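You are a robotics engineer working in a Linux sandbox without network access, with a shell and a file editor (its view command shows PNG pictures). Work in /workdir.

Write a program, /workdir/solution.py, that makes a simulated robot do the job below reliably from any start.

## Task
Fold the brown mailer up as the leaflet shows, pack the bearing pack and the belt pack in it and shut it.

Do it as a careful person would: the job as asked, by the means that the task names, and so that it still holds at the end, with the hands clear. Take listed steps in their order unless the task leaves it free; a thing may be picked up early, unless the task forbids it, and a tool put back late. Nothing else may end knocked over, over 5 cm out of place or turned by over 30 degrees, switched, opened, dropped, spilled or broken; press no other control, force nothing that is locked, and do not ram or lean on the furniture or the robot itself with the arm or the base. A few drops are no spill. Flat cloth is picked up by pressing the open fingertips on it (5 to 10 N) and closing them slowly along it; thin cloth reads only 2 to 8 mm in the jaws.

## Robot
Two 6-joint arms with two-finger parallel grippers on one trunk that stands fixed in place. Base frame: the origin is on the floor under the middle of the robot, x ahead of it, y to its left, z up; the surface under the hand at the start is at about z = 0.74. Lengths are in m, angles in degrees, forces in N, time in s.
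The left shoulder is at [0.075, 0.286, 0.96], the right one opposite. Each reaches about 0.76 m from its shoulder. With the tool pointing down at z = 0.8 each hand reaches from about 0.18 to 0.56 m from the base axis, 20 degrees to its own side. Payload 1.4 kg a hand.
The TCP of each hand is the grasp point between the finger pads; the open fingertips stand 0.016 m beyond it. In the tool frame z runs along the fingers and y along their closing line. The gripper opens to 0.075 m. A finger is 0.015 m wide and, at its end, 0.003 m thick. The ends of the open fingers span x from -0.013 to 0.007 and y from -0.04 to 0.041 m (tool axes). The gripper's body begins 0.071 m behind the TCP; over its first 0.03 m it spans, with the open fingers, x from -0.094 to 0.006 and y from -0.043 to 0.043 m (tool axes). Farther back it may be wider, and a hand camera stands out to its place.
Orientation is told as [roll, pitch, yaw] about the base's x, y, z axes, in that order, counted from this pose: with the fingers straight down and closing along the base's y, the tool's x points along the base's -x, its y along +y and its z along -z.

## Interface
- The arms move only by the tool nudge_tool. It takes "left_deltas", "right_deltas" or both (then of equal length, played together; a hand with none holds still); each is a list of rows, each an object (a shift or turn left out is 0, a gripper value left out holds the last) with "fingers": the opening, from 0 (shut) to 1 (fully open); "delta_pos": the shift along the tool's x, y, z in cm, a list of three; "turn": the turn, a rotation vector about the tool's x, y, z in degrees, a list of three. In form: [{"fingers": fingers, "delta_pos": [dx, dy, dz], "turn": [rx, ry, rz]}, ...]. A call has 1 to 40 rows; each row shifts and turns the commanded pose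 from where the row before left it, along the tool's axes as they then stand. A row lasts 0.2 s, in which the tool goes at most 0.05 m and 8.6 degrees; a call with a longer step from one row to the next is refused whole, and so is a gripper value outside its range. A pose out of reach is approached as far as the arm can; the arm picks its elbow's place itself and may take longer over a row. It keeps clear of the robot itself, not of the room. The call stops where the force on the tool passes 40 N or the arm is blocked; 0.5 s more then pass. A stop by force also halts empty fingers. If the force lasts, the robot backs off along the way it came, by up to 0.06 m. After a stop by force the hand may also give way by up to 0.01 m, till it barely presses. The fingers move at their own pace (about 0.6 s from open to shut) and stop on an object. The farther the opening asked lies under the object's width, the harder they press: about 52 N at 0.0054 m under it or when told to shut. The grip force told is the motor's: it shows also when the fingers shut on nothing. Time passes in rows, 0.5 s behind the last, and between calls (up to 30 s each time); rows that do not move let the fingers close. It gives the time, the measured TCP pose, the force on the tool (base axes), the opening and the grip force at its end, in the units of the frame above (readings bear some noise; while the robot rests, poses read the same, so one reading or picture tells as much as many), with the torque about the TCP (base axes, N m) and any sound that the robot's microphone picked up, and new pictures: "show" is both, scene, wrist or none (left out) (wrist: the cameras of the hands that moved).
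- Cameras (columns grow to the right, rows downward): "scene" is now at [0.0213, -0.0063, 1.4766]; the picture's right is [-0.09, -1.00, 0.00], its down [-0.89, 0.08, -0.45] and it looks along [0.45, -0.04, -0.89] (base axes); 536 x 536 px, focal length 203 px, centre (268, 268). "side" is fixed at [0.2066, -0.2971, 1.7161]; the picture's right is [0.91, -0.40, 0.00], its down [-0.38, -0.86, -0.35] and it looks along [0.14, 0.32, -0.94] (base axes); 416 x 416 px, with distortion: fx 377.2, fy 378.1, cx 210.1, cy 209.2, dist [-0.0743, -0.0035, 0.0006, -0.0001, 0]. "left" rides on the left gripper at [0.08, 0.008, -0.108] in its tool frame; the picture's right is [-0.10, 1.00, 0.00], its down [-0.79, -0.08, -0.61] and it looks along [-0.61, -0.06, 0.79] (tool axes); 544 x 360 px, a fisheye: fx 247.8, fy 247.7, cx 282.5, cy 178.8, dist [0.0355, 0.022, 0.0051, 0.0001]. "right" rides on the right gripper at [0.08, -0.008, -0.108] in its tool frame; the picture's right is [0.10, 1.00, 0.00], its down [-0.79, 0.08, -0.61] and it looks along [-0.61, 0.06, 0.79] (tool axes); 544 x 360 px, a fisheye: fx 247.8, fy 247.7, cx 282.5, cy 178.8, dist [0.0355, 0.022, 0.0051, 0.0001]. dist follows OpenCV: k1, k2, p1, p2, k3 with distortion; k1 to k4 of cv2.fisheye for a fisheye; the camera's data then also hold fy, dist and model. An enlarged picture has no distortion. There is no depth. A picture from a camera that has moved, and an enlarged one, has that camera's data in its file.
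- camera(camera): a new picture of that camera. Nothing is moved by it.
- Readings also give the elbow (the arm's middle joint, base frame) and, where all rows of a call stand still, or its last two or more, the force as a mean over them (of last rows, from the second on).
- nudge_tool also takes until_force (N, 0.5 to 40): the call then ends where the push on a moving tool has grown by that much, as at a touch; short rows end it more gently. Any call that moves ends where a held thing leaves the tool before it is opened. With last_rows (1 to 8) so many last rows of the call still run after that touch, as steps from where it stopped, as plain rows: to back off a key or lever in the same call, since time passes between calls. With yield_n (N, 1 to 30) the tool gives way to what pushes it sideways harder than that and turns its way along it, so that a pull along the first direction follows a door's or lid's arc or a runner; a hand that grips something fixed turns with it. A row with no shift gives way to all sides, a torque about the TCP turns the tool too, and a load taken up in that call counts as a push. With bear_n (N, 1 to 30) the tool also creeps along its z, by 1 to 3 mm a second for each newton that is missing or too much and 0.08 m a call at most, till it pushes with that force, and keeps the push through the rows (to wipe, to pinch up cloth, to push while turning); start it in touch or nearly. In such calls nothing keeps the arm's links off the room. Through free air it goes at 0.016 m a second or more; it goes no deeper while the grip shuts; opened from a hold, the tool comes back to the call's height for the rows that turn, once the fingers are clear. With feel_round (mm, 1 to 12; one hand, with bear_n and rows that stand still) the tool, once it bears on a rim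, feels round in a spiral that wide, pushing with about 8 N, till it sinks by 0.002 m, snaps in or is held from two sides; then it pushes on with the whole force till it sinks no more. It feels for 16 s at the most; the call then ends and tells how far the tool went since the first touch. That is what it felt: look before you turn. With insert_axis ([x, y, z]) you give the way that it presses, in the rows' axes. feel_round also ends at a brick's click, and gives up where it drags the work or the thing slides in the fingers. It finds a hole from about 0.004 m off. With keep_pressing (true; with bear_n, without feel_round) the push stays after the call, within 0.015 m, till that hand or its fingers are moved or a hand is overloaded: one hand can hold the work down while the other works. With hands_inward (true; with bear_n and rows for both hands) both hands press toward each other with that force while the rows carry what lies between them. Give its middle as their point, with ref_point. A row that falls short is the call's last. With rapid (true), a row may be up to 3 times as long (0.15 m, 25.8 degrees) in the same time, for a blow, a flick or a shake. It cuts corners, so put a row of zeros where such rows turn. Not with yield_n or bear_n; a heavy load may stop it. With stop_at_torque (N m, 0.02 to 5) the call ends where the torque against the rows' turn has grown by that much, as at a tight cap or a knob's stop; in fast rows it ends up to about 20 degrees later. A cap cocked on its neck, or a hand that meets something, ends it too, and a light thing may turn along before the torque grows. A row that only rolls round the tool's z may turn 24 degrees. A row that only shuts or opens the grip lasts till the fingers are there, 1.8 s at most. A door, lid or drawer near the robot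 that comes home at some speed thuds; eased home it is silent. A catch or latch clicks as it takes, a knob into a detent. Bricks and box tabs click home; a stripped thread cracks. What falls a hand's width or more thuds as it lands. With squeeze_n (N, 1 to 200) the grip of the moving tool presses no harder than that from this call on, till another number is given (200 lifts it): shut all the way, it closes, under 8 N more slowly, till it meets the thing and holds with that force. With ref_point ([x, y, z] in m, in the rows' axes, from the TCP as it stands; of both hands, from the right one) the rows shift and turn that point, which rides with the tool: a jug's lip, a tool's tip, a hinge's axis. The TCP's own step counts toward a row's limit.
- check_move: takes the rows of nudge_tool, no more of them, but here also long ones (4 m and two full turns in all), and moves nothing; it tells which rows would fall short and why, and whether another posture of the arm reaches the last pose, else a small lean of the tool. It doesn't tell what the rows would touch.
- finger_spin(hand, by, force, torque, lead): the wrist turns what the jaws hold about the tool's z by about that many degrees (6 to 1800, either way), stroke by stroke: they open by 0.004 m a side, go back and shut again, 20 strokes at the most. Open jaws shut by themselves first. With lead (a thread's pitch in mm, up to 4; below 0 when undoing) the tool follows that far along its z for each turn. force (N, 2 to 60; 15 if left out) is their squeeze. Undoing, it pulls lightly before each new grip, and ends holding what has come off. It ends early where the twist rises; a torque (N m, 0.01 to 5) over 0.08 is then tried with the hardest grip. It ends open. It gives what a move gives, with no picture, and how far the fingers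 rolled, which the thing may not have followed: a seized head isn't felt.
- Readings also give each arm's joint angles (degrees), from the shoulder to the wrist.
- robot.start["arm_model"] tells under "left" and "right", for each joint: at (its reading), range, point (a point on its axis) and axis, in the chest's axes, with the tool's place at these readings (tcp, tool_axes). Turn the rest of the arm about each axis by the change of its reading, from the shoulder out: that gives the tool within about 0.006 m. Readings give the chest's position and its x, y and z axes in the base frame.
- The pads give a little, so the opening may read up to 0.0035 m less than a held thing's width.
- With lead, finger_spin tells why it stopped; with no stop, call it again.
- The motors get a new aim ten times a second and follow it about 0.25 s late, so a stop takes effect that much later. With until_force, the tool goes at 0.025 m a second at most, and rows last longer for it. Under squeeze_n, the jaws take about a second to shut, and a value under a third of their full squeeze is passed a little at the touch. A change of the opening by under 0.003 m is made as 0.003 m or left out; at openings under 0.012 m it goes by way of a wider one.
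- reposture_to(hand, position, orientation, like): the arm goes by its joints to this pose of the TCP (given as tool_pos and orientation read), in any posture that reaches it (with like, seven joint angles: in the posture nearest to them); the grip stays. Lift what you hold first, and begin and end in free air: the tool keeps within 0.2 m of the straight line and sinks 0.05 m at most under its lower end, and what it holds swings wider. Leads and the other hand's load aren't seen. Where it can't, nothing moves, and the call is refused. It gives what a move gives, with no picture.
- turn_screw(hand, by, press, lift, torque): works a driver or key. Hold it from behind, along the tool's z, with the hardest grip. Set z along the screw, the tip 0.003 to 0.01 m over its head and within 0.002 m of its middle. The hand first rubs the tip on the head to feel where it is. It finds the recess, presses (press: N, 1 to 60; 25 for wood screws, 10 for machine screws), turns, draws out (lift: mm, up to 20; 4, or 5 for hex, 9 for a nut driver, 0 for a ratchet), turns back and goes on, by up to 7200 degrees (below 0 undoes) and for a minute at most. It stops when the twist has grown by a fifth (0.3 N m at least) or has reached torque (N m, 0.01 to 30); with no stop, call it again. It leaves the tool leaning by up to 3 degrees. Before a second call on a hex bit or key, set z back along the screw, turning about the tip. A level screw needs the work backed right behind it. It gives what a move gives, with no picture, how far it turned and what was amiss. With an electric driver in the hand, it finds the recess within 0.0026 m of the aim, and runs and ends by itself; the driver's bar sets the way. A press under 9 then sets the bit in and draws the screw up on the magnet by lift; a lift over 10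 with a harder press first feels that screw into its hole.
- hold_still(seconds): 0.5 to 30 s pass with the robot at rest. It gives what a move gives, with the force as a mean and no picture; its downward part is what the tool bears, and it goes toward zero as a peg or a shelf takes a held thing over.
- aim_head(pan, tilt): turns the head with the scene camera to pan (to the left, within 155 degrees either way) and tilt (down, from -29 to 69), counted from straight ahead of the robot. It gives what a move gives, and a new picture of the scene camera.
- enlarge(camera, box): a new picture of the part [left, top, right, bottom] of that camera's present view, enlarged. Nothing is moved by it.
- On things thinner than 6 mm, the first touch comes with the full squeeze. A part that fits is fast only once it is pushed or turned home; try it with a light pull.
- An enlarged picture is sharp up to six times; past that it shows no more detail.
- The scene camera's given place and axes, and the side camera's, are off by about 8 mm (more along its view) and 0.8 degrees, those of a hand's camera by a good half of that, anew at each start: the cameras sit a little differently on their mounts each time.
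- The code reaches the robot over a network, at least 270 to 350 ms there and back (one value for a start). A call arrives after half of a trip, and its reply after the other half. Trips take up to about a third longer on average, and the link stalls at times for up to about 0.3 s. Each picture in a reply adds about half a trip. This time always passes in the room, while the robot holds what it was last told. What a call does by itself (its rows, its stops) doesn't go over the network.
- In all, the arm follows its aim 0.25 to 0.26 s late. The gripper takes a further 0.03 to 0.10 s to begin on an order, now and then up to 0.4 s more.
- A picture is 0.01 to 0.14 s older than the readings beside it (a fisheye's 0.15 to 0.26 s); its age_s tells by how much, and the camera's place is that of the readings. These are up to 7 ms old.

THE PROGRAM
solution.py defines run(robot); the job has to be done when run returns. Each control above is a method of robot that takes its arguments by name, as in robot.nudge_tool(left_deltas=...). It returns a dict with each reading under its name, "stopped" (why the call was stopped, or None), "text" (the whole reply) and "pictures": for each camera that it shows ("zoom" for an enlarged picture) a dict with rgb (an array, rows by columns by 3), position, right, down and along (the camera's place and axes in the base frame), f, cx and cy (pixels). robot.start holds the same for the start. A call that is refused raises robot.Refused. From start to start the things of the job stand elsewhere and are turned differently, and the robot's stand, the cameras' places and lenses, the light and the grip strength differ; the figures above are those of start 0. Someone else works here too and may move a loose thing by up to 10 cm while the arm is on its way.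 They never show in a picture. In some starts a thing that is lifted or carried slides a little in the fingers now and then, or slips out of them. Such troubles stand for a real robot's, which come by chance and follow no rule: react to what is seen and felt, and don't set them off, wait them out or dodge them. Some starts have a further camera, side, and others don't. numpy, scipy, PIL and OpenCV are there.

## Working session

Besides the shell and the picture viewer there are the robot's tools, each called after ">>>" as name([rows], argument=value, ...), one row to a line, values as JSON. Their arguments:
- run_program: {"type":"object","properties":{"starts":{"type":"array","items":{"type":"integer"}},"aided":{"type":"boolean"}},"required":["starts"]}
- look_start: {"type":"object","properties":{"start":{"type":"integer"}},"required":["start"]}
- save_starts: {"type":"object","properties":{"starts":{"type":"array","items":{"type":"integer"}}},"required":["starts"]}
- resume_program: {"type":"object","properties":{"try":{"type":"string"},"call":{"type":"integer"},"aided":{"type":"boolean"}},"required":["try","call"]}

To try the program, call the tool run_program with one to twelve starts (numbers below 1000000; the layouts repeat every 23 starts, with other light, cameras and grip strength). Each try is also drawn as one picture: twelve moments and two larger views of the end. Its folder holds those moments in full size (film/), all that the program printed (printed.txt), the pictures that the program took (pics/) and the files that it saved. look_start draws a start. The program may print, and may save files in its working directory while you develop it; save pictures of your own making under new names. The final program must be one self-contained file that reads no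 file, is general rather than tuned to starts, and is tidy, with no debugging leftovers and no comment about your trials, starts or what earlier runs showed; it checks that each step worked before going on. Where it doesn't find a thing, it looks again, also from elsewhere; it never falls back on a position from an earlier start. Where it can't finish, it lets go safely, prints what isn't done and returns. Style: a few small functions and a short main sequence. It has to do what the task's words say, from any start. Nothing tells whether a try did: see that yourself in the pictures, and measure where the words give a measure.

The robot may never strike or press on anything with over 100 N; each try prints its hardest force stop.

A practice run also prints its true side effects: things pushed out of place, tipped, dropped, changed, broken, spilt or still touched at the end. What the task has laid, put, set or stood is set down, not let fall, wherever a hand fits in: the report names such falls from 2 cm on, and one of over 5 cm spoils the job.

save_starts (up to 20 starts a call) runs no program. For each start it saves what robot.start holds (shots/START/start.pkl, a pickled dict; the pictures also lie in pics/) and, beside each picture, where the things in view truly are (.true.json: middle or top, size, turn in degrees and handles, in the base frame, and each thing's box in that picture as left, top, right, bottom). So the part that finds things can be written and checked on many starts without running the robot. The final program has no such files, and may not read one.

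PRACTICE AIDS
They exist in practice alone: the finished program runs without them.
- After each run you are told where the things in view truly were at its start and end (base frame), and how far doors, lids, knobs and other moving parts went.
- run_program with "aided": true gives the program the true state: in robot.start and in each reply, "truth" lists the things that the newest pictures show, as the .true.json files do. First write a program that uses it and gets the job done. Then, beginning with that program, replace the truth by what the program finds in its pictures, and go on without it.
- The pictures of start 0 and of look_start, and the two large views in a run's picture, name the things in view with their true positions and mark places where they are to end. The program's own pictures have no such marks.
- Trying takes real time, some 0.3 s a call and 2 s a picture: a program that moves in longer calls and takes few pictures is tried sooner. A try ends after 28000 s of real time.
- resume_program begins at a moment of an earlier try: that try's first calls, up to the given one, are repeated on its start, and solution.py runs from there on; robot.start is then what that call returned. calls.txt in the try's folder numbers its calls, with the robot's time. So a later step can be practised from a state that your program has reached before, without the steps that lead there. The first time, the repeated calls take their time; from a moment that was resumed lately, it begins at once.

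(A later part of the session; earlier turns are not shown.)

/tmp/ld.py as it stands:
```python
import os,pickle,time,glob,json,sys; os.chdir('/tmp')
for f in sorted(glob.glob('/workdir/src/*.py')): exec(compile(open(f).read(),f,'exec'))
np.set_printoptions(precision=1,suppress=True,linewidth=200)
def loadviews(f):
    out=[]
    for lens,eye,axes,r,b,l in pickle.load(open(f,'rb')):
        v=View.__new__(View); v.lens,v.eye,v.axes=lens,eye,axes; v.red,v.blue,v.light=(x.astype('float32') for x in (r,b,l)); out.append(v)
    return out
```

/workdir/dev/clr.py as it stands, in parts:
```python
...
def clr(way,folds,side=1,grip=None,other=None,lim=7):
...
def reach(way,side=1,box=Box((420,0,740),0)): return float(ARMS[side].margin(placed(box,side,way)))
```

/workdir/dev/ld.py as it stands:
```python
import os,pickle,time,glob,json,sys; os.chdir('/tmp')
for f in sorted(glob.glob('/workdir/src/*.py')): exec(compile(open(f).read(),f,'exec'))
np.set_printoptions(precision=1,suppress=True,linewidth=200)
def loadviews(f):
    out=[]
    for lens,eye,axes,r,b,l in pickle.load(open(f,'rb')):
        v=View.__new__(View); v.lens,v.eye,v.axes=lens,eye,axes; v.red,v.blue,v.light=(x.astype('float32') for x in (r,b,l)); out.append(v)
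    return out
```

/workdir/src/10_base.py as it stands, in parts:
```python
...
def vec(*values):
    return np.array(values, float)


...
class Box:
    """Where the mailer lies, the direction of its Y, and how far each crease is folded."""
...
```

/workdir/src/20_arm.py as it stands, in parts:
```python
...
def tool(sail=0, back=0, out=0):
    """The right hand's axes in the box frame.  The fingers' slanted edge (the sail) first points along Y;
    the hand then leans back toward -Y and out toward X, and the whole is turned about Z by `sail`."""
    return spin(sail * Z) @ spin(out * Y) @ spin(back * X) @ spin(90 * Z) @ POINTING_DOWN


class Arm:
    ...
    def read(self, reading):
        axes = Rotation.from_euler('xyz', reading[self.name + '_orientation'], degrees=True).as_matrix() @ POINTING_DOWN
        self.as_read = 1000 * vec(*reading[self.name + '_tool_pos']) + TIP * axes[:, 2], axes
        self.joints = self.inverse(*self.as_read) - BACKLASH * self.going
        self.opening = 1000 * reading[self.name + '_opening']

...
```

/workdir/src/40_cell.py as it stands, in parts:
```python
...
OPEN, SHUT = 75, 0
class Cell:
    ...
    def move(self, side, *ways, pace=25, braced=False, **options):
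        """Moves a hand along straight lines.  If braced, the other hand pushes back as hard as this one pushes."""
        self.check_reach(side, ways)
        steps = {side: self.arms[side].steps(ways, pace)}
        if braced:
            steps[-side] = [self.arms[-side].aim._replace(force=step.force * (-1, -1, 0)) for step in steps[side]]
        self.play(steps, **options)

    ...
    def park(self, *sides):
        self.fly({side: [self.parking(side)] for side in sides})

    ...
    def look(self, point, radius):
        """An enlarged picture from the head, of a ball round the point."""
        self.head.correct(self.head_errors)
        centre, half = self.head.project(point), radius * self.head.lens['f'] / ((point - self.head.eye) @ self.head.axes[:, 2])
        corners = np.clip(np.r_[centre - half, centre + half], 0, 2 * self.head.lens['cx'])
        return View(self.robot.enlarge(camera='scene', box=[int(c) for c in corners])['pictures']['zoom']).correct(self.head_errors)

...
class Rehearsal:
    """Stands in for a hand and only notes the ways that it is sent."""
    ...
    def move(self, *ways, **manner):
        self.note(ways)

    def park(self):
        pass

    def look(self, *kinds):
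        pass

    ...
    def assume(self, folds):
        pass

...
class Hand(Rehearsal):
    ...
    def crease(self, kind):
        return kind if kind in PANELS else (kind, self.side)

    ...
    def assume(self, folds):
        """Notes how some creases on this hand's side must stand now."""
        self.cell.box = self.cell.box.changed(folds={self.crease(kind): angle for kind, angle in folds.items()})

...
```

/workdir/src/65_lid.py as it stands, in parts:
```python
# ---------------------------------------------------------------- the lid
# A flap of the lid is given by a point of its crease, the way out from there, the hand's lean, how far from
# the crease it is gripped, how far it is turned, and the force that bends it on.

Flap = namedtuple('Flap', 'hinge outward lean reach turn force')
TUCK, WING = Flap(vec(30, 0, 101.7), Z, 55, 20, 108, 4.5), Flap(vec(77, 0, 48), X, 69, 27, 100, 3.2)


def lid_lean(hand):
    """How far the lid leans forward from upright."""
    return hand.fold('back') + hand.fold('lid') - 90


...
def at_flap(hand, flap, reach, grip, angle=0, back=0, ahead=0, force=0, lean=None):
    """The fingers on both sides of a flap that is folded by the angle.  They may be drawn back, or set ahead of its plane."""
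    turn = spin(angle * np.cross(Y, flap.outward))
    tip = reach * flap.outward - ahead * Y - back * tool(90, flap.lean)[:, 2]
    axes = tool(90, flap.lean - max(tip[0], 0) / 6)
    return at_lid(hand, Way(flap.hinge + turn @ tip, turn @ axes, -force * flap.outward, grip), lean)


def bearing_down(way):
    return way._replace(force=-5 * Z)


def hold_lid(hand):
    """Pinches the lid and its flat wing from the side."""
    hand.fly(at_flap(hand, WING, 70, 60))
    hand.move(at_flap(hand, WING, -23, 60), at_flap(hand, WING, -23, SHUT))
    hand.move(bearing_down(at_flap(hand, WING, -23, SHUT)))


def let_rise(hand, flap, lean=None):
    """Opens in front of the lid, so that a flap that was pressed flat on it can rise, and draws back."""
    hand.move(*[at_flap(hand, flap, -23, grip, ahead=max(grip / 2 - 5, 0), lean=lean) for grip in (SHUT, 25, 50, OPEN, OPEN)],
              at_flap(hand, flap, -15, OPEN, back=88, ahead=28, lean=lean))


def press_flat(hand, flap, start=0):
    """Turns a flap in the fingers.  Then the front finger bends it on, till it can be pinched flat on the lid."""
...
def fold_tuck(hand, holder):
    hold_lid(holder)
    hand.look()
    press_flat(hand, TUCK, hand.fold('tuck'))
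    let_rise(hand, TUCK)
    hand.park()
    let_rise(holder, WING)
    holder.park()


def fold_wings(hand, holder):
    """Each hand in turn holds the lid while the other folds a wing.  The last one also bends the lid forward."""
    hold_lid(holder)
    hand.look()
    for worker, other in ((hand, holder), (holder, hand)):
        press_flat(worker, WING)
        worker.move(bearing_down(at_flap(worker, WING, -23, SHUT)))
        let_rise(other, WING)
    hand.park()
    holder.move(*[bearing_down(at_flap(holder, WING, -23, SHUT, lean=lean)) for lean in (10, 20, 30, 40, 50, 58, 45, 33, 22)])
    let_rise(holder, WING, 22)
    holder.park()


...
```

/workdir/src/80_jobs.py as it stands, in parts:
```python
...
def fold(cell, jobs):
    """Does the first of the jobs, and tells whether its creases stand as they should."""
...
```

```bash
cd /workdir; cat src/40_cell.py src/47_plan.py src/45_table.py src/50_setup.py
```

```text
# ---------------------------------------------------------------- the robot

OPEN, SHUT = 75, 0


class Cell:
    """The robot, and what is known of the table and the mailer."""

    def __init__(self, robot):
        self.robot, self.reading = robot, robot.start
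        self.arms = {side: Arm(side) for side in SIDES}
        self.head, self.head_errors = View(robot.start['pictures']['scene']), np.zeros((2, 3))
        self.box = self.table = None
        self.sightings, self.sounds, self.packs = [], [], {}
        self.note(robot.start)

    def note(self, reading):
        self.reading = reading
        self.sounds += re.findall('heard: (.*)', reading['text'])
        for arm in self.arms.values():
            arm.read(reading)

    def play(self, steps, settle=1, **options):
        """Runs the steps of one or both arms.  Card that gives way in the fingers stops a call; the rest then follows."""
        done, count = 0, max(map(len, steps.values())) + settle
        while done < count:
            plans = {self.arms[side]: self.arms[side].rows((part + part[-1:] * count)[done:min(count, done + 40)]) for side, part in steps.items()}
            self.note(self.robot.nudge_tool(**{arm.name + '_deltas': [row for row, _ in plan] for arm, plan in plans.items()}, **options))
            stopped = self.reading['stopped'] or ''
            gave_way = re.search(r'row (\d+).*left the tool', stopped)
            if not gave_way and (stopped or 'short' in self.reading['text']):
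                self.withdraw()
                raise Failed(f'a move was cut short: {stopped or "out of reach"}')
            ran = int(gave_way[1]) if gave_way else min(40, count - done)
            for arm, plan in plans.items():
                arm.command, arm.aim, arm.going, arm.turning_point = plan[ran - 1][1]
            for side, arm in self.arms.items() if gave_way else ():
                tip, axes = arm.as_read
                arm.command, steps = (tip - TIP * axes[:, 2], axes), {side: [arm.aim], **steps}
            done += ran

    def check_reach(self, side, ways):
        if min(self.arms[side].margin(way) for way in ways) < 0:
            raise Failed(f'the {self.arms[side].name} hand cannot reach its work')

    def move(self, side, *ways, pace=25, braced=False, **options):
        """Moves a hand along straight lines.  If braced, the other hand pushes back as hard as this one pushes."""
        self.check_reach(side, ways)
        steps = {side: self.arms[side].steps(ways, pace)}
        if braced:
            steps[-side] = [self.arms[-side].aim._replace(force=step.force * (-1, -1, 0)) for step in steps[side]]
        self.play(steps, **options)

    def fly(self, goals):
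        """Moves hands through free air, each by its ways in turn."""
        steps, starts = {}, {}
        for side, ways in goals.items():
            self.check_reach(side, ways)
            arm, steps[side] = copy.copy(self.arms[side]), []
            for way in ways:
                steps[side] += arm.glide(way)
                arm.aim = way
            starts[side] = arm.solve(steps[side][-3:][0]) if len(steps[side]) > 2 else arm.joints
        self.play(steps, settle=2)
        for side, start in starts.items():
            self.arms[side].learn_lag(self.arms[side].joints - start)

    def parking(self, side):
        return Way(vec(225, -300 * side, 930), POINTING_DOWN)

    def park(self, *sides):
        self.fly({side: [self.parking(side)] for side in sides})

    def repose(self, side):
        """Sends a hand to its parking pose by its joints, which also makes its command known."""
        arm, way = self.arms[side], self.parking(side)
        like = list(arm.solve(way))
        self.note(self.robot.reposture_to(hand=arm.name, position=list((way.tip + TIP * Z) / 1000), orientation=[0, 0, 0],
                                          like=like[:2] + [0] + like[2:]))
        arm.command, arm.aim = (way.tip + TIP * Z, way.tool), Way(*arm.pose())
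        arm.going, arm.turning_point = np.zeros(6), arm.joints

    def withdraw(self):
        """Lets go, draws both hands back along their fingers and parks them, wherever they were stopped."""
        for side, arm in self.arms.items():
            if arm.pose()[0][2] < 900:
                holding = 1 < arm.opening < 60 and self.reading[arm.name + '_grasp_force'] > 4
                rows = [{'fingers': min(arm.opening + 45, OPEN) / OPEN}] * 4 * holding + [{'delta_pos': [0, 0, -2.5]}] * 7
                self.note(self.robot.nudge_tool(**{arm.name + '_deltas': rows}))
        for side in SIDES:
            self.repose(side)

    def look(self, point, radius):
        """An enlarged picture from the head, of a ball round the point."""
        self.head.correct(self.head_errors)
        centre, half = self.head.project(point), radius * self.head.lens['f'] / ((point - self.head.eye) @ self.head.axes[:, 2])
        corners = np.clip(np.r_[centre - half, centre + half], 0, 2 * self.head.lens['cx'])
        return View(self.robot.enlarge(camera='scene', box=[int(c) for c in corners])['pictures']['zoom']).correct(self.head_errors)

    def overview(self):
        return View(self.robot.camera(camera='scene')['pictures']['scene']).correct(self.head_errors)

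    def track(self, *creases):
        """Looks where the mailer is now and how far the named creases are folded; searches for it if it was moved."""
        for attempt in range(3):
            guess = search_mailer(self.overview(), self.box, 60)[1] if attempt else self.box
            found = fit_mailer(self.look(guess.point((0, 30, 20)), 260), guess, creases)
            if found:
                self.box = found
                return
        raise Failed('the mailer is not where, or not folded as, it should be')

    def look_from_hand(self, side):
        arm = self.arms[side]
        return View(self.robot.camera(camera=arm.name)['pictures'][arm.name], arm).correct(arm.errors)


def placed(frame, side, way):
    """A way given in a box's frame for the right hand, in the base frame; mirrored if it is for the left."""
    mirror = frame.axes * (side, 1, 1)
    return Way(frame.origin + mirror @ way.tip, mirror @ way.tool * (1, side, 1), mirror @ way.force, way.grip)


class Rehearsal:
    """Stands in for a hand and only notes the ways that it is sent."""

    def __init__(self, side):
        self.side, self.ways = side, []

    def note(self, ways):
        for way in ways:
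            self.ways.append(way._replace(grip=self.ways[-1].grip) if way.grip is None and self.ways else way)

    def fly(self, *ways):
        self.note(ways)

    def move(self, *ways, **manner):
        self.note(ways)

    def park(self):
        pass

    def look(self, *kinds):
        pass

    def fold(self, kind):
        return {'back': 83, 'lid': 10}.get(kind, 0)

    def heard(self, sound):
        return True

    def assume(self, folds):
        pass

    def press(self, point, axes, force, grip):
        """Comes down on a point and presses on it."""
        self.fly(Way(point + 40 * Z, axes, grip=grip))
        self.move(Way(point + 10 * Z, axes), Way(point, axes), Way(point, axes), Way(point, axes, -force * Z), pace=12)

    def back_off(self, distance=70):
        tip, axes, *_ = self.ways[-1]
        self.move(Way(tip, axes), Way(tip - distance * axes[:, 2], axes))

    def leave(self, distance=70):
        self.back_off(distance)
        self.park()


class Hand(Rehearsal):
    """A hand at work.  Its ways are written as for the right hand, in the mailer's frame or another."""

    def __init__(self, cell, side, frame=None):
        super().__init__(side)
        self.cell, self.arm, self.frame, self.sounds_before = cell, cell.arms[side], frame or cell.box, len(cell.sounds)

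    def placed(self, ways):
        self.note(ways)
        return [placed(self.frame, self.side, way) for way in ways]

    def fly(self, *ways):
        self.cell.fly({self.side: self.placed(ways)})

    def move(self, *ways, **manner):
        self.cell.move(self.side, *self.placed(ways), **manner)

    def park(self):
        self.cell.park(self.side)

    def look(self, *kinds):
        """Sets the frame anew where the mailer is seen now.  The named creases on this hand's side may have changed."""
        self.cell.track(*map(self.crease, kinds))
        self.frame = self.cell.box

    def crease(self, kind):
        return kind if kind in PANELS else (kind, self.side)

    def fold(self, kind):
        return self.frame.folds.get(self.crease(kind), 0)

    def assume(self, folds):
        """Notes how some creases on this hand's side must stand now."""
        self.cell.box = self.cell.box.changed(folds={self.crease(kind): angle for kind, angle in folds.items()})

    def heard(self, sound):
        """Whether a sound was heard since this hand began its work."""
        return any(sound in text for text in self.cell.sounds[self.sounds_before:])

    def miss(self):
        """How far the fingertips are from where they were sent."""
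        return (self.arm.pose()[0] - self.arm.aim.tip) @ self.frame.axes * (self.side, 1, 1)
# ---------------------------------------------------------------- choosing where to work

Method = namedtuple('Method', 'work side suits', defaults=(None,))
Frames = namedtuple('Frames', 'origin axes')
ENOUGH, AMPLE = 4, 8


def stacked(boxes):
    return Frames(np.array([box.origin for box in boxes]), np.array([box.axes for box in boxes]))


def frames_at(cell, places, turns):
    """Frames on the table at the places, with their X along the turns."""
    return Frames(np.c_[places.real, places.imag, np.full(len(places), cell.box.origin[2])],
                  Rotation.from_rotvec(np.angle(turns)[:, None] * Z).as_matrix())


def frame_of(frames, index):
    return Box(frames.origin[index], bearing(*frames.axes[index, :2, 1]))


def rehearse(method):
    """The ways that a method sends the hand at work and its helper, but for those that are near others."""
    hands, chosen = (Rehearsal(method.side), Rehearsal(-method.side)), []
    method.work(*hands)
    for hand in hands:
        marks = np.array([way.tip + vec([0, 0, 0], [0, 0, -HAND], [100, 0, -128]) @ way.tool.T for way in hand.ways])
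        apart = np.full(len(marks), np.inf)
        while apart.max(initial=0) > 35:
            chosen.append((hand.side, hand.ways[apart.argmax()]))
            apart = np.minimum(apart, np.linalg.norm(marks - marks[apart.argmax()], axis=2).max(1))
    return chosen


def comfort(cell, method, frames):
    """For each of some places of the mailer, how much the hands have to spare in a method, in degrees or 3 mm."""
    table = cell.table
    worst = method.suits(table, frames) if method.suits else np.full(len(frames.origin), 20.0)
    for side, way in rehearse(method):
        left = np.flatnonzero(worst > -10)
        arm, way = cell.arms[side], placed(Frames(frames.origin[left], frames.axes[left]), side, way)
        points = arm.outline(way, arm.inverse(way.tip, way.tool))
        room = np.minimum(table.room(flat(points), points[..., 2] - cell.box.origin[2]).min(0), table.from_end(flat(points[-2:])).min(0) - 65)
        worst[left] = np.min([worst[left], arm.margin(way), room / 3], 0)
    return worst


def best_method(cell, methods):
    """The method that the hands can do best where the mailer lies now, and its comfort."""
    comforts = [comfort(cell, method, stacked([cell.box]))[0] for method in methods]
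    return methods[np.argmax(comforts)], max(comforts)


def best_place(cell, jobs):
    """A place for the mailer that serves the first job and many of the next, and is not far to go.  Also tells how many."""
    table, box = cell.table, cell.box
    depth, along, turn = (part.ravel() for part in np.meshgrid(np.arange(5, 330, 10), np.arange(100, 800, 20), np.arange(-180, 180, 10)))
    origins, turns = (table.edge + depth + 1j * (table.end + along)) * table.inward, table.inward * np.exp(1j * np.radians(turn - 90))
    centres = origins + turns * flat(box.middle())
    free = (np.min([room_for(cell, centres + turns * point) for point in footprint(box)], 0) > 16) & (table.depth(centres) > 45)
    frames, distance = frames_at(cell, origins[free], turns[free]), way_to_go(centres[free], turns[free], box)
    best, worst, left = (-np.inf, None, 0), np.full(free.sum(), 14.0), np.arange(free.sum())
    for count, job in enumerate(jobs, 1):
        some = Frames(frames.origin[left], frames.axes[left])
        worst[left] = np.minimum(worst[left], np.max([comfort(cell, method, some) for method in job.methods], 0))
        left = left[worst[left] > (ENOUGH if count == 1 else AMPLE - 1)]
        if not len(left):
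            break
        scores = 150 * count + 40 * worst[left] - distance[left]
        index = left[scores.argmax()]
        best = max(best, (scores.max(), index, count))
    if not best[2]:
        raise Failed('there is no place on the table where both hands reach the mailer')
    return frame_of(frames, best[1]).changed(folds=box.folds), best[2]


def carry_toward(cell, goal):
    """Takes the mailer by its front wall and slides it toward the goal, as far as the better hand can."""
    shift = np.r_[(goal.origin - cell.box.origin)[:2], wrap(goal.heading - cell.box.heading)]
    frames = [cell.box.changed(share * shift) for share in np.linspace(0, 1, 13)]
    paths = {side: [placed(frame, side, on_front_wall(Hand(cell, side))) for frame in frames] for side in SIDES}
    spare = {side: np.minimum.accumulate([cell.arms[side].margin(way) for way in paths[side]]) for side in SIDES}
    side = max(SIDES, key=lambda side: np.clip(spare[side], 0, AMPLE).sum())
    count = max(1, (spare[side] > 1).sum())
    hold_front_wall(Hand(cell, side), 0)
    cell.move(side, *paths[side][:count], pace=15)
    cell.box = frames[count - 1]
    release_front_wall(Hand(cell, side))
    cell.track()


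def bring_within_reach(cell, jobs):
    """Moves the mailer, if need be, to where the first job can be done, and returns the method for it."""
    if best_method(cell, jobs[0].methods)[1] < ENOUGH:
        goal, count = best_place(cell, jobs)
        for stroke in range(20):
            least = np.minimum.accumulate([best_method(cell, job.methods)[1] for job in jobs[:count]])
            if least[-1] > ENOUGH + 1 or least[0] > ENOUGH and (stroke > 8 or way_to_go(*centre_and_turn(cell.box), goal) < 20):
                break
            (carry_toward if cell.box.folds.get('front', 0) > 60 else drag_toward)(cell, goal)
        else:
            raise Failed('the mailer could not be brought to its place')
    return best_method(cell, jobs[0].methods)[0]


# ---------------------------------------------------------------- the table, and dragging the mailer about on it
# Places on the table are complex numbers here.

def flat(points):
    return points[..., 0] + 1j * points[..., 1]


def raised(place, height):
    return vec(place.real, place.imag, height)


class Table:
    """The table's front edge and right end, and the room on it."""

    def __init__(self, views, box):
        green = np.any([is_table(*from_above(view, box.origin[2])) for view in views], 0).astype('uint8')
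        _, labels, stats, _ = cv2.connectedComponentsWithStats(cv2.morphologyEx(green, cv2.MORPH_OPEN, np.ones((5, 5))))
        top = labels == 1 + stats[1:, cv2.CC_STAT_AREA].argmax()
        hull = flat(cv2.convexHull(GRID[top].astype('float32'))[:, 0].astype(float))
        sides = np.roll(hull, -1) - hull
        inward = 1j * sides / abs(sides)
        front = (abs(sides) * ((hull / inward).real > 0)).argmax()
        self.inward, self.edge = inward[front], (hull[front] / inward[front]).real - CELL / 2
        self.end = np.percentile((flat(GRID[top]) / self.inward).imag, 0.3)
        under_card = np.isfinite(box.first_hit(box.origin + 1e5 * Z, np.c_[GRID.reshape(-1, 2), np.zeros(top.size)]))
        self.free = top | (self.depth(flat(GRID)) < 8) | (cv2.dilate(under_card.reshape(top.shape).astype('uint8'), np.ones((7, 7))) > 0)
        self.clear(0, 0)

    def depth(self, places):
        """How far behind the front edge."""
        return (places / self.inward).real - self.edge

    def from_end(self, places):
        """How far to the left of the right end, where a wall stands."""
        return (places / self.inward).imag - self.end

    def clear(self, place, radius):
        self.free |= abs(flat(GRID) - place) < radius
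        outside, inside = (cv2.distanceTransform(mask.astype('uint8'), cv2.DIST_L2, 5) for mask in (self.free, ~self.free))
        self.distances = CELL * (outside - inside)

    def room(self, places, height=0):
        """How far it is to the nearest thing that is not to be moved; such things are low, or lean away."""
        index = [np.clip(((part - first) / CELL + 0.5).astype(int), 0, size - 1)
                 for part, first, size in zip((places.real, places.imag), GRID[0, 0], GRID.shape)]
        return np.minimum(self.distances[tuple(index)] + 0.25 * height, self.from_end(places))


GYRATION, DRAG_FORCE, CARD_FRICTION = 150, 6, 0.35
DRAG_SPOTS = np.array([complex(x, y) for x in range(-180, 181, 30) for y in range(-30, 31, 30) if abs(x) != 90] +
                      [complex(x, y) for x in range(-60, 61, 30) for y in (-85, 80, 125, 155, 185)])


def footprint(box):
    """Points of the mailer's outline seen from above, from its centre of mass."""
    hull = cv2.convexHull(box.local(box.edges()[0])[:, :2].astype('float32'))[:, 0]
    return flat(border(cv2.approxPolyDP(hull, 3, True)[:, 0].astype(float), 22)[0] - box.middle())


def centre_and_turn(box):
    return flat(box.point(box.middle())), flat(box.axes[:, 0])


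def room_for(cell, places):
    return np.min([cell.table.room(places)] + [abs(places - flat(pack.origin)) - 40 for pack in cell.packs.values()], 0)


def way_to_go(centre, turn, goal):
    """About how far the mailer has yet to be dragged; turning it also shifts it."""
    goal_centre, goal_turn = centre_and_turn(goal)
    shift, swing = abs(centre - goal_centre), 125 * abs(np.angle(turn / goal_turn))
    return np.maximum(shift, swing) + 0.3 * (shift + swing)


def plan_stroke(cell, goal):
    """The best stroke of one fingertip, behind which the card trails: the hand, the tip's path and the mailer after it."""
    table, box = cell.table, cell.box
    centre, turn = centre_and_turn(box)
    spots = DRAG_SPOTS[(DRAG_SPOTS.imag < 40) | (box.folds.get('back', 0) < 5)]
    lever = (spots - flat(box.middle()))[:, None, None]
    pull, length = np.exp(1j * np.radians(np.arange(0, 360, 15)))[:, None], np.r_[0:320:10]
    rate = (pull * lever.conj()).imag / (abs(lever) ** 2 + GYRATION ** 2) + 1e-9
    turns = turn * np.exp(1j * rate * length)
    centres = centre + (pull - 1j * rate * lever) * (turns - turn) / (1j * rate)
    tips = centres + turns * lever
    rooms = np.min([room_for(cell, centres + turns * point) for point in footprint(box)], 0)
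    safe = ((rooms >= min(14, rooms[0, 0, 0] - 3)) & (table.depth(centres) > min(60, table.depth(centre) - 3))
            & (table.depth(tips) > 12) & (table.from_end(tips) > 90) & (tips.real > 205))
    costs = []
    for side in SIDES:
        reach = tips - flat(cell.arms[side].shoulder)
        fine = safe & (abs(reach) > 220) & (abs(reach) < 620) & (table.room(tips + 60 * reach / abs(reach)) > 25)
        costs.append(np.where(np.cumprod(fine, -1), way_to_go(centres, turns, goal) + 0.03 * length + 0.01 * abs(reach), np.inf))
    hand, spot, way, end = np.unravel_index(np.argmin(costs), np.shape(costs))
    if end == 0:
        raise Failed('there is no room to move the mailer')
    after = box.changed((0, 0, np.degrees(np.angle(turns[spot, way, end] / turn))))
    after.origin += raised(centres[spot, way, end] - centre_and_turn(after)[0], 0)
    return SIDES[hand], tips[spot, way, :end + 1], after


def reaching(arm, point, force=NO_FORCE):
    """A way to a point with the sail away from the shoulder, leaning back as far as the distance needs."""
    reach = (point - arm.shoulder)[:2]
    return Way(point, spin((bearing(*reach) - 90) * Z) @ tool(0, np.interp(np.linalg.norm(reach), (430, 630), (0, 38))), force, SHUT)


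def drag(cell, side, path):
    """Presses a fingertip on the card and draws it along the path."""
    arm = cell.arms[side]
    points = [raised(place, cell.box.origin[2] + CARD) for place in (*path, 1.6 * path[-1] - 0.6 * path[-2])]
    cell.fly({side: [reaching(arm, points[0] + 45 * Z)]})
    cell.move(side, *[reaching(arm, points[0] + height * Z, -force * Z) for height, force in ((10, 0), (0, 0), (0, 0), (0, DRAG_FORCE))], pace=12)
    offset = (arm.pose()[0] - points[0]) * (1, 1, 0)
    cell.move(side, *[reaching(arm, b + offset, DRAG_FORCE * (CARD_FRICTION * unit(b - a) - Z)) for a, b in zip(points, points[1:])],
              reaching(arm, points[-1] + offset, DRAG_FORCE * (CARD_FRICTION * unit(points[-1] - points[-2]) - Z)),
              reaching(arm, points[-1] + offset), reaching(arm, points[-1] + offset + 45 * Z), pace=15)
    cell.park(side)


def drag_toward(cell, goal):
    side, path, after = plan_stroke(cell, goal)
    drag(cell, side, path)
    cell.box = after
    cell.track()


# ---------------------------------------------------------------- getting ready

def find_blank(cell):
    """Finds the flat blank from the head, turning the head to other directions if need be."""
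    for pan in (None, -10, -50, 30):
        if pan is not None:
            cell.head = View(cell.robot.aim_head(pan=pan, tilt=62)['pictures']['scene'])
        share, box = search_mailer(cell.overview(), Box((400, 0, 740), 0))
        if share > 0.5:
            view = cell.look(box.point(MIDDLE), 270)
            sighting = sight_blank(view, box)
            if sighting:
                cell.sightings.append((box, view, *sighting))
                return recalibrate(cell)
    raise Failed('the flat mailer was not found')


def recalibrate(cell):
    last = cell.sightings[-1][0]
    cell.head_errors, cell.box = adjust(cell.sightings, cell.arms, cell.head_errors, 740)
    cell.sightings = [(cell.box if box is last else box, *rest) for box, *rest in cell.sightings]
    for arm in cell.arms.values():
        arm.aim = Way(*arm.pose())


LOOKOUTS = [((50, -50, 140), tool(0, 0, 0)), ((110, -20, 120), tool(10, 0, 35)), ((70, 10, 110), tool(90, 35, 0)),
            ((50, -70, 120), tool(55, 0, -15)), ((30, -70, 130), tool(-5, 30, 0))]


def calibrate(cell, side, lookouts):
    """Looks at the blank from the hand in several postures and fits the arm's errors.  Returns the views."""
    arm, views = cell.arms[side], []
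    toward = (cell.box.point(MIDDLE) - arm.shoulder) * (1, 1, 0)
    spot = arm.shoulder + unit(toward) * np.clip(np.linalg.norm(toward) - 30, 360, 450)
    frame = Box((*spot[:2], cell.box.origin[2]), bearing(*toward[:2]) - 40 * side)
    for point, axes in lookouts:
        Hand(cell, side, frame).fly(Way(vec(*point), axes, grip=OPEN))
        views.append(cell.look_from_hand(side))
        sighting = sight_blank(views[-1], cell.box)
        if sighting:
            cell.sightings.append((cell.box, views[-1], *sighting))
            if sum(view.arm is arm for _, view, *_ in cell.sightings) == 1:
                recalibrate(cell)
    cell.park(side)
    recalibrate(cell)
    return views


def get_ready(cell):
    for side in SIDES:
        cell.repose(side)
    find_blank(cell)
    views = calibrate(cell, RIGHT, LOOKOUTS) + calibrate(cell, LEFT, LOOKOUTS)
    views = [view.correct(view.arm.errors) for view in views] + [cell.overview()]
    cell.table = Table(views, cell.box)
    find_packs(cell, views, PACKS)
```

```bash
cd /workdir; cat src/60_fold.py src/62_sides.py; cat dev/hook.py 2>/dev/null | head -80; ls dev
```

```text
# ---------------------------------------------------------------- folding

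HOLD = 15


def swung(hinge, outward, radius, angle, offset=0):
    """A point of a panel that lay along `outward` from its hinge and has risen by the angle, `offset` off its inner face."""
    return hinge + radius * (cos(angle) * outward + sin(angle) * Z) + offset * (cos(angle) * Z - sin(angle) * outward)


def with_pad(point, axes, outward, force=NO_FORCE, grip=OPEN):
    """The way that puts the pad of the open hand's outer finger at a point."""
    return Way(point - grip / 2 * axes[:, 1] * np.sign(axes[:, 1] @ outward), axes, force, grip)


def lift_edge(hand, hinge, outward, radius, axes, top):
    """Catches a flat panel's edge on a finger pad and leads it up along its arc.  The pad keeps pressing toward the hinge."""
    def on_edge(angle, push, lift):
        return with_pad(swung(hinge, outward, radius, angle), axes, outward, swung(0, outward, -push, angle, lift), 40)

    hand.press(with_pad(hinge + (radius + 9) * outward, axes, outward, grip=40).tip, axes, 3, 40)
    hand.move(*[on_edge(0, push, lift) for push, lift in ((1.5, -3), (3, -3), (4.5, -3), (5, -2), (5, -1), (5, 0))],
              *[on_edge(angle, 5, min(0.9, angle / 14)) for angle in np.r_[1:14:2, 15:top + 1:3]],
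              on_edge(0.8 * top, 0, 0), on_edge(0.6 * top, 0, 0), on_edge(0.5 * top, -1, 0))


def crease_lid(hand, holder, sail=90):
    """Bends the lid up a little by the tuck flap's edge, so that a finger fits under it."""
    holder.press(vec(0, 88, 5), tool(90, 35, -10), HOLD, SHUT)
    lift_edge(hand, vec(10, 110.5, 1.5), Y, 154, tool(sail, 15, 8 * sin(sail)), 42)
    hand.leave()
    holder.leave()


def under_tuck(angle, out=0):
    return with_pad(swung(vec(50 + out, 52.5, 1.5), Y, 186, angle), spin(max(angle - 20, 0) / 2 * X) @ tool(0, 20, 65), X)


def raise_back_wall(hand, holder):
    holder.press(vec(0, 10, 5), tool(90, 35), HOLD, 60)
    hand.fly(under_tuck(12, 70))
    hand.move(under_tuck(2.5, 50), under_tuck(2.5))
    hand.move(*[under_tuck(angle) for angle in (*range(8, 87, 6), *range(80, 31, -6))], under_tuck(32, 70))
    hand.park()
    holder.leave()


BEFORE_FRONT_WALL = [Way(vec(20, -124, height), tool(90, 35, -22), grip=SHUT) for height in (90, 14)]


def behind_front_wall(angle, force=0):
    return Way(swung(vec(20, -52.5, 1.5), -Y, 44, angle, np.interp(angle, (20, 60), (-8, -4))),
               tool(90, 35, np.interp(angle, (25, 90), (-42, -34))), swung(0, -Y, 0, angle, force), SHUT)


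def lift_front_wall(hand, holder):
    """Rocks the blank onto its half raised back wall, gets a finger under the front wall and bends it up."""
    def straddling(rock, force):
        return Way(vec(25, 52.5, 3) + spin(rock * X) @ vec(0, -12, 7), spin((10 + rock) * X) @ tool(90, 25), -force * Z, OPEN)

    hand.fly(*BEFORE_FRONT_WALL)
    holder.press(*straddling(0, 0)[:2], 2, OPEN)
    holder.move(straddling(-22, 2))
    hand.move(behind_front_wall(22), pace=15)
    holder.move(straddling(0, 4), straddling(5, 8), straddling(5, HOLD))
    hand.move(*[behind_front_wall(angle, 3) for angle in range(24, 70, 5)],
              *[behind_front_wall(angle) for angle in (55, 45, 35, 25)], *BEFORE_FRONT_WALL[::-1])
    hand.park()
    holder.leave()


def fold_front_wall(hand, holder, start=25, over=162):
    holder.press(vec(-14, 30, 5), tool(90, 35), HOLD, SHUT)
    hand.fly(*BEFORE_FRONT_WALL)
    hand.move(behind_front_wall(start),
              *[behind_front_wall(angle, np.interp(angle, (start, start + 20, 135, over), (0, 3, 4.5, 11))) for angle in np.linspace(start, over, 22)])
    hand.move(*[behind_front_wall(angle) for angle in np.linspace(over, 70, 7)])
    hand.leave()
    holder.leave()


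def behind_lid(angle, out=0, force=0):
    """The shut fingers behind the lid, sliding down onto the back wall as that comes over."""
    reach, gap = np.interp(angle, (80, 120, 131), (172, 100, 38)), np.interp(angle, (30, 100), (16, 5))
    crease = swung(vec(55 + out, 52.5, 1.5), Y, min(reach, 58), angle)
    return Way(swung(crease, Y, max(reach - 58, 0), angle + 18 * (reach > 58), -gap),
               tool(0, np.interp(angle, (10, 60, 120), (30, 15, 5)), np.interp(angle, (130, 150), (45, 22))),
               swung(0, Y, -min(force / 3, 0.4 + force / 5) * (angle > 80), angle, force), SHUT)


def behind_back_wall(angle, out=0):
    return Way(swung(vec(55 + out, 52.5, 1.5 + out / 3), Y, 42, angle, -6), tool(0, np.interp(angle, (100, 140), (-9, 5)) + out / 6, np.interp(angle, (130, 150), (45, 22))), grip=SHUT)


def fold_back_wall(hand, holder, start=10):
    holder.press(vec(165, 0, 5), tool(90, 38), HOLD, 60)
    hand.fly(behind_lid(start, 110))
    hand.move(behind_lid(start), *[behind_lid(angle, 0, np.interp(angle, (20, 50, 80, 120, 132, 158), (0, 0.9, 1, 2.2, 4, 22)))
                                   for angle in (*np.linspace(start, 120, 20), *range(123, 160, 3), 159, 159)])
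    hand.move(*[behind_back_wall(angle) for angle in np.linspace(158, 55, 14)], behind_back_wall(55, 110))
    hand.park()
    holder.leave()


def on_front_wall(hand, shift=(0, 0, 0), grip=None, force=0):
    angle = max(hand.fold('front'), 85)
    return Way(swung(vec(38, -52.5, 1.5), -Y, 33, angle) + shift, tool(90, 38, angle - 88), -force * Z, grip)


def hold_front_wall(holder, force=10):
    holder.fly(on_front_wall(holder, (12, -8, 60), 48))
    holder.move(on_front_wall(holder, -3 * Y), on_front_wall(holder), on_front_wall(holder, grip=SHUT))
    holder.move(on_front_wall(holder, force=force))


def release_front_wall(holder):
    holder.move(on_front_wall(holder), on_front_wall(holder, grip=36), on_front_wall(holder, (12, -8, 60)))
    holder.park()


def push_ear(hand, end, start, over, axes_at):
    """Sweeps the shut fingers round the hinge of the front (-1) or the back (+1) ear."""
    def behind(angle, radius=36, out=0, force=0):
        wall = 85 if end < 0 else 80
        up, inward = swung(0, end * Y, 1, wall), swung(0, end * Y, 0, wall, 1)
        along, push = cos(angle) * X + sin(angle) * inward, cos(angle) * inward - sin(angle) * X
        return Way(vec(85 + out, end * 52.5, 1.5 + out / 3) + 22 * up + radius * along - 4 * push, axes_at(angle), force * push, SHUT)

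    rest = 0.6 * over - 25
    hand.fly(behind(start, 52, 75))
    hand.move(behind(start, 52, 30), behind(start, 52),
              *[behind(angle, force=np.interp(angle, (20, 80), (0, 1.2))) for angle in np.linspace(start + 10, over, 18)])
    hand.move(*[behind(angle) for angle in np.linspace(over, rest, 7)], behind(rest, out=75))


def fold_ears(hand, holder):
    hold_front_wall(holder)
    hand.look('back')
    push_ear(hand, 1, -72, 100, lambda angle: tool(0, np.interp(angle, (-20, 80), (0, 32)), 45))
    push_ear(hand, 1, 15, 155, lambda angle: tool(90, np.interp(angle, (60, 130), (36, 27)), -32))
    push_ear(hand, -1, -65, 155, lambda angle: tool(90, 35, np.interp(angle, (100, 140), (-15, -3))))
    hand.park()
    release_front_wall(holder)


def straighten_back_wall(hand):
    """The back wall sags at the least jolt; a light push sets it up again."""
    hand.fly(behind_back_wall(50, 110))
    hand.move(*[behind_back_wall(angle) for angle in (50, 70, 85, 95, 102, 102, 90, 75, 60)], behind_back_wall(60, 110))


def pushing(point, out, grip=SHUT, force=NO_FORCE):
    """The pad that lies toward the box's middle at a point."""
    return with_pad(point, tool(0, np.interp(point[0], (130, 185), (35, 15)), out), -X, force, grip)


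def under_side_flap(angle, force=0):
    return pushing(swung(vec(88.2, -10, 1.5), X, np.interp(angle, (40, 90), (96, 84)), angle, -3), np.interp(angle, (40, 90), (45, 25)), SHUT, swung(0, X, 0, angle, force))


def over_side_flap(angle):
    return pushing(swung(vec(88, -10, 60), X, np.interp(angle, (90, 180), (26, 46)), angle, -3), np.interp(angle, (90, 150), (25, 12)),
                   np.interp(angle, (90, 135), (SHUT, OPEN)), swung(0, X, 0, angle, np.interp(angle, (90, 110), (1.5, 3))))


ABOVE_SIDE_FLAP = pushing(vec(225, -10, 115), 45)


def lift_side_flap(hand, holder):
    """The holder lifts the mailer, so that a finger gets under the flap and can bend it up."""
    hold_front_wall(holder, 0)
    hand.look()
    hand.fly(pushing(vec(245, -20, 40), 45))
    holder.move(on_front_wall(holder, 32 * Z))
    hand.move(pushing(vec(228, -20, 7), 45), pushing(vec(188, -20, 7), 45), under_side_flap(15))
    holder.move(*[on_front_wall(holder, force=force) for force in (0, 0, 10)], pace=12)
    hand.move(*[under_side_flap(angle, 1) for angle in range(20, 81, 10)], *[under_side_flap(angle) for angle in range(70, 19, -10)],
              pushing(vec(245, -20, 40), 45), ABOVE_SIDE_FLAP)
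    hand.park()
    release_front_wall(holder)


def pinch_side_wall(hand):
    """Holds the rolled wall ever more tightly and strokes it down, till its tabs click."""
    def astride(height, grip, force=0):
        return Way(vec(min(90 - grip / 2, 85), -4, height), tool(0, 35), -force * Z, grip)

    hand.move(astride(27, 30))
    for grip in (13, 11.5, 10, 8.5, 7):
        hand.move(astride(31, 22), astride(32, grip), astride(32, grip))
        hand.move(astride(28, grip, 4), astride(10, grip, 8), astride(10, grip, 8), pace=5)
        hand.move(astride(14, grip), astride(14, 26))
        if hand.heard('click'):
            break
    hand.move(astride(20, 36), astride(105, 36))
    if hand.heard('click'):
        hand.assume(LATCHED)


def roll_side_wall(hand, holder):
    """Leads the side flap up and over the ears, and pinches it together."""
    hold_front_wall(holder)
    hand.look()
    if hand.fold('back') < 84:
        straighten_back_wall(hand)
    hand.fly(ABOVE_SIDE_FLAP)
    hand.move(pushing(vec(225, -10, 20), 45), under_side_flap(10),
              *[under_side_flap(angle, np.interp(angle, (20, 70), (0, 1))) for angle in range(20, 81, 10)],
              *[over_side_flap(angle) for angle in range(90, 196, 7)],
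              pushing(vec(45, -10, 44), 10, 58, -2 * Z), pushing(vec(48, -10, 38), 8, 48, -Z), pushing(vec(54, -10, 30), 5, 39), braced=True)
    pinch_side_wall(hand)
    hand.park()
    release_front_wall(holder)


# ================================================================ dev harness
import pickle, base64, time
np.set_printoptions(precision=1, suppress=True, linewidth=220)
LOG = open('log.txt', 'w')
def log(*a): print(*a, file=LOG, flush=True)
SHORT = {'front wall': 'front', 'back wall': 'back', 'tuck flap': 'tuck', 'lid': 'lid'}
for _s, _n in ((1, 'right'), (-1, 'left')):
    SHORT.update({f'{_n} {a}': (b, _s) for a, b in (('front ear', 'front ear'), ('back ear', 'back ear'), ('lid wing', 'wing'), ('outer wall', 'outer'), ('wall top', 'rim'), ('inner wall', 'inner'))})
def nm(k): return k if isinstance(k, str) else k[0].replace(' ear', 'E') + 'RL'[k[1] < 0]
class Spy:
    def __init__(s, robot, n=0): s.r = robot; s.start = robot.start; s.Refused = robot.Refused; s.n = n; s.folds = {}; s.things = {}; s.cell = None; s.t = 0; s.pics = []; s.shown = {}
    def __getattr__(s, k):
        def call(**kw):
            r = getattr(s.r, k)(**kw); s.n += 1; s.t = r.get('t', s.t)
            ex = [l for l in r['text'].split('\n') if re.search('sound|short|heard|click|thud|slip|left the', l)]
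            if ex or r['stopped']: log('  !!', s.n, r['stopped'], ex)
            t = r.get('truth')
            if t and r.get('pictures'):
                now = {}
                for e in (t['things'] if isinstance(t, dict) else t):
                    n = e['name'].replace('brown mailer ', ''); s.things[n] = e
                    if n in SHORT: now[SHORT[n]] = e['now']
                was = dict(s.shown); s.shown.update({k: v for k, v in now.items() if abs(v - was.get(k, 0)) > 0.9}); s.folds.update(now); m = s.things.get('brown mailer')
                if m: log(f'  [{s.n}] TRUE', *(pose if (pose := (m['centre'], m['yaw'] + 90, 'tilt', m['tilt'])) != s.__dict__.get('pose') and not setattr(s, 'pose', pose) else ()), ' '.join(f'{nm(k)}={v:.0f}' for k, v in sorted(now.items(), key=str) if abs(v - was.get(k, 0)) > 0.9 or k in ("back",)))
                s.pics.append((s.n, dict(s.folds), now, copy.deepcopy({k: v for k, v in s.things.items() if k not in SHORT})))
            return r
        return call
_play = Cell.play
def play(self, steps, **kw):
    _play(self, steps, **kw)
    if VERBOSE:
        for side in steps:
            if self.arms[side].aim.tip[2] > 925 and self.arms[side].aim.tip[0] < 230: continue
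            a = self.arms[side]; b = self.box or Box((0, 0, 740), 90); t = a.pose()[0]
            log(f'{self.robot.n} {self.robot.t:.0f}s {a.name[0]} aim', b.local(a.aim.tip).round(0), 'err', (t - a.aim.tip) @ b.axes, 'F', (vec(*self.reading[a.name + '_force']) @ b.axes).round(0), f'o {a.opening:.1f}', f'g {self.reading[a.name + "_grasp_force"]:.0f}' * (a.opening > 1 and self.reading[a.name + "_grasp_force"] > 3))
Cell.play = play
VERBOSE = True
def cheat(cell): cell.box = cell.box.changed(folds={k: v for k, v in cell.robot.folds.items() if abs(v) > 2.5})
def plain(o):
    if isinstance(o, Way): return ('Way', tuple(o))
    if isinstance(o, Box): return ('Box', o.origin, o.heading, o.folds)
    if isinstance(o, dict): return ('dict', {k: plain(v) for k, v in o.items()})
    return ('raw', o)
def unplain(o): return Way(*o[1]) if o[0] == 'Way' else Box(*o[1:]) if o[0] == 'Box' else {k: unplain(v) for k, v in o[1].items()} if o[0] == 'dict' else o[1]
def save(cell, name):
    st = dict(n=cell.robot.n, arms={s: {k: plain(v) for k, v in a.__dict__.items()} for s, a in cell.arms.items()}, head=(cell.head.lens, cell.head.told),
              cell={k: plain(v) for k, v in cell.__dict__.items() if k not in ('robot', 'reading', 'arms', 'head', 'sightings', 'table')},
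              table=cell.table and cell.table.__dict__, folds=cell.robot.folds)
    pickle.dump(st, open(f'ck_{name}.pkl', 'wb')); pickle.dump(cell.robot.pics, open('truths.pkl', 'wb')); log(f'== checkpoint {name} call {cell.robot.n} t {cell.robot.t:.0f}')
def begin(robot):
    if STATE is None: return Cell(Spy(robot))
    import zlib
    st = pickle.loads(zlib.decompress(base64.b64decode(STATE))); cell = Cell.__new__(Cell); cell.robot = Spy(robot, st['n']); cell.robot.folds = st['folds']; cell.reading = robot.start; cell.sightings = []; cell.sounds = []
    cell.arms = {s: Arm(s) for s in SIDES}
    for s in SIDES: cell.arms[s].__dict__.update({k: unplain(v) for k, v in st['arms'][s].items()})
    cell.__dict__.update({k: unplain(v) for k, v in st['cell'].items()})
    cell.box.folds = {k: v for k, v in cell.box.folds.items() if abs(v) > 2.5 or k == 'lid'}; cell.box.heading = wrap(cell.box.heading)
    cell.head = View.__new__(View); cell.head.lens, cell.head.told = st['head']; cell.head.arm = None
    cell.table = None
    if st['table']: cell.table = Table.__new__(Table); cell.table.__dict__.update(st['table'])
    return cell
def shot(cell, at=(0, 20, 40), r=230): return cell.look(cell.box.point(at), r)
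_track = Cell.track
def track(self, *names):
    was = self.box.folds; _track(self, *names); b = self.box
    log('  seen', b.origin, f'{b.heading:.1f}', ' '.join(f'{nm(k)}={v:.0f}' for k, v in b.folds.items() if k in names or abs(v - was.get(k, 0)) > 4))
Cell.track = track
clr.py
common.py
e1.py
e2.py
e3.py
e4.py
hook.py
kin.py
l.sh
ld.py
ld2.py
lib0.py
lib1.py
mk.py
model.py
pk.py
sheet.py
vis.py
win.py
x.py
```

```bash
cd /workdir; ls /tmp/ld.py; cat > /tmp/s1.py <<'E'
exec(open('dev/clr.py').read())
h=Rehearsal(1); h.fold=lambda k:{'back':87,'lid':3}.get(k,0)
for lid in (0,-12,-24):
  for lean in (0,20,35,50,65,80):
    f=TUCK._replace(lean=lean); row=[]
    for turn in (80,90,100):
        row.append([min(reach(at_flap(h,f,20,0,a,lean=lid),1,Box((x,20,740),0)) for a in (0,turn/2,turn)) for x in (360,400,440,480)])
    print(lid,lean,*[np.round(r).astype(int) for r in row])
E
python3 /tmp/s1.py
```

```text
/tmp/ld.py
0 0 [-11 -12 -11  -9] [-11 -12 -11  -9] [-27 -20 -13  -9]
0 20 [ 8  6 -2 -1] [-9 -4 -2 -1] [-29 -23 -17 -11]
0 35 [ 6  9  7 -1] [-16 -10  -5  -1] [-33 -26 -20 -13]
0 50 [-2  4  9  7] [-20 -13  -6   0] [-34 -27 -19 -12]
0 65 [-5  2  8 15] [-19 -11  -4   3] [-30 -22 -14  -7]
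0 80 [-5  2  9 15] [-13  -5   2   8] [-20 -12  -5   2]
-12 0 [-19 -19 -18 -17] [-19 -19 -18 -17] [-19 -19 -18 -17]
-12 20 [-11 -11 -10 -10] [-11 -11 -10 -10] [-11 -11 -10 -10]
-12 35 [ 9 -4 -4 -4] [ 9 -4 -4 -4] [-10  -4  -4  -4]
-12 50 [23 10 -1 -1] [ 4 10 -1 -1] [-13  -7  -1  -1]
-12 65 [16 21 12 -1] [ 1  8 12 -1] [-13  -5   2  -1]
-12 80 [ 9 14 13 13] [ 0  7 13 13] [-8 -1  6 13]
-24 0 [-26 -25 -25 -25] [-26 -25 -25 -25] [-26 -25 -25 -25]
-24 20 [-19 -19 -18 -18] [-19 -19 -18 -18] [-19 -19 -18 -18]
-24 35 [-13 -13 -13 -13] [-13 -13 -13 -13] [-13 -13 -13 -13]
-24 50 [ 4 -5 -6 -6] [ 4 -5 -6 -6] [ 4 -5 -6 -6]
-24 65 [20  7 -1 -1] [20  7 -1 -1] [ 6  7 -1 -1]
-24 80 [12 11 11  3] [12 11 11  3] [ 4 11 11  3]
```

```bash
cd /workdir; sed -n '/^def fit_mailer/,/^def /p' src/30_vision.py; python3 - <<'E'
import re
s=open('src/65_lid.py').read()
s=s.replace('''# A flap of the lid is given by a point of its crease, the way out from there, the hand's lean, how far from
# the crease it is gripped, how far it is turned, and the force that bends it on.

Flap = namedtuple('Flap', 'hinge outward lean reach turn force')
TUCK, WING = Flap(vec(30, 0, 101.7), Z, 55, 20, 108, 4.5), Flap(vec(77, 0, 48), X, 69, 27, 100, 3.2)
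''','''# A flap of the lid is given by a point of its crease, the way out from there, how far from the crease it is
# gripped, how far it is turned, and the force that bends it on.

Flap = namedtuple('Flap', 'hinge outward reach turn force')
TUCK, WING = Flap(vec(30, 0, 101.7), Z, 22, 92, 4.5), Flap(vec(77, 0, 48), X, 27, 100, 3.2)
''')
s=s.replace('''tool(90, flap.lean)[:, 2]
    axes = tool(90, flap.lean - max(tip[0], 0) / 6)''','''tool(90, 69)[:, 2]
    axes = tool(90, 69 - max(tip[0], 0) / 6)''')
s=s.replace('''    hold_lid(holder)
    hand.look()
    press_flat(hand, TUCK, hand.fold('tuck'))
    let_rise(hand, TUCK)
    hand.park()
    let_rise(holder, WING)
''','''    """The lid is held leaning back, which spares the wrist of the hand that turns the flap."""
    hold_lid(holder)
    lean_lid(holder, -12)
    hand.look('lid')
    press_flat(hand, TUCK, hand.fold('tuck'))
    let_rise(hand, TUCK)
    hand.park()
    lean_lid(holder, 0)
    let_rise(holder, WING)
''')
s=s.replace('''def let_rise(hand, flap, lean=None):''','''def lean_lid(hand, lean):
    """Swings the lid, which the hand holds by a wing's crease."""
    leans = np.linspace(lid_lean(hand), lean, 6)
    hand.move(*[bearing_down(at_flap(hand, WING, -23, SHUT, lean=lean)) for lean in leans], pace=15)
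    hand.assume({'lid': lean + 90 - hand.fold('back')})


def let_rise(hand, flap):''')
s=s.replace(", lean=lean) for grip",") for grip").replace("ahead=28, lean=lean))","ahead=28))")
s=s.replace('''    holder.move(*[bearing_down(at_flap(holder, WING, -23, SHUT, lean=lean)) for lean in (10, 20, 30, 40, 50, 58, 45, 33, 22)])
    let_rise(holder, WING, 22)
''','''    lean_lid(holder, 58)
    lean_lid(holder, 22)
    let_rise(holder, WING)
''')
open('src/65_lid.py','w').write(s)
E
```

```text
def fit_mailer(view, box, worked):
    """Fits the mailer's place and its folds to a picture; the creases just worked on may have any angle.
    Returns None where the picture belies the fit."""
    def moved(change):
        return box.changed(change[:3], {name: box.folds.get(name, 0) + turn for name, turn in zip(creases, change[3:])})

    def merit(guess):
        return likeness.score(guess) - sum(abs(guess.folds[name] - expected.get(name, 0)) * (1.5 if name in worked else 5) for name in creases)

    likeness, expected = Likeness(view), box.folds
    creases = [name for name in PANELS if (name in worked or name in expected) and not box.is_latched(name)]
    doubts = [15] * 3 + [1.5 if name == 'front' or 'ear' in name[0] else 15 for name in creases]
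    for reaches, stride in (((25, 12), 5), ((8, 4), 3), ((3,), 1.5)):
        for reach in reaches:
            match = match_outline(view, box, reach, lambda red, blue, light: red < 0.25)
            box = moved(least_squares(lambda change: np.r_[misfit(view, edge_points(moved(change), match), match), change / doubts],
                                      np.zeros(len(doubts)), loss='cauchy', f_scale=max(0.7, reach / 5), max_nfev=6).x)
        for name in creases:
            angles = [box.folds[name] + stride * step for step in range(-3, 4)]
            if stride > 4:
                angles += list(range(-50, 125, 5) if name in worked else expected[name] + np.arange(-30, 21, 5))
            box = max((box.changed(folds={name: angle}) for angle in angles), key=merit)
    return box if likeness.flaw(box) < 0.03 and likeness.card[likeness.cover(box) > 0].mean() > 0.35 else None


ARM_DOUBT = vec([1, 1.5, 1.5], [2.5, 2.5, 2.5], [5, 5, 5], [1, 1, 1], [4, 4, 4], [0.5, 0.5, 0.5])
HEAD_DOUBT = vec([10, 10, 15], [0.9, 0.9, 0.9])


def adjust(sightings, arms, head_errors, table):
```

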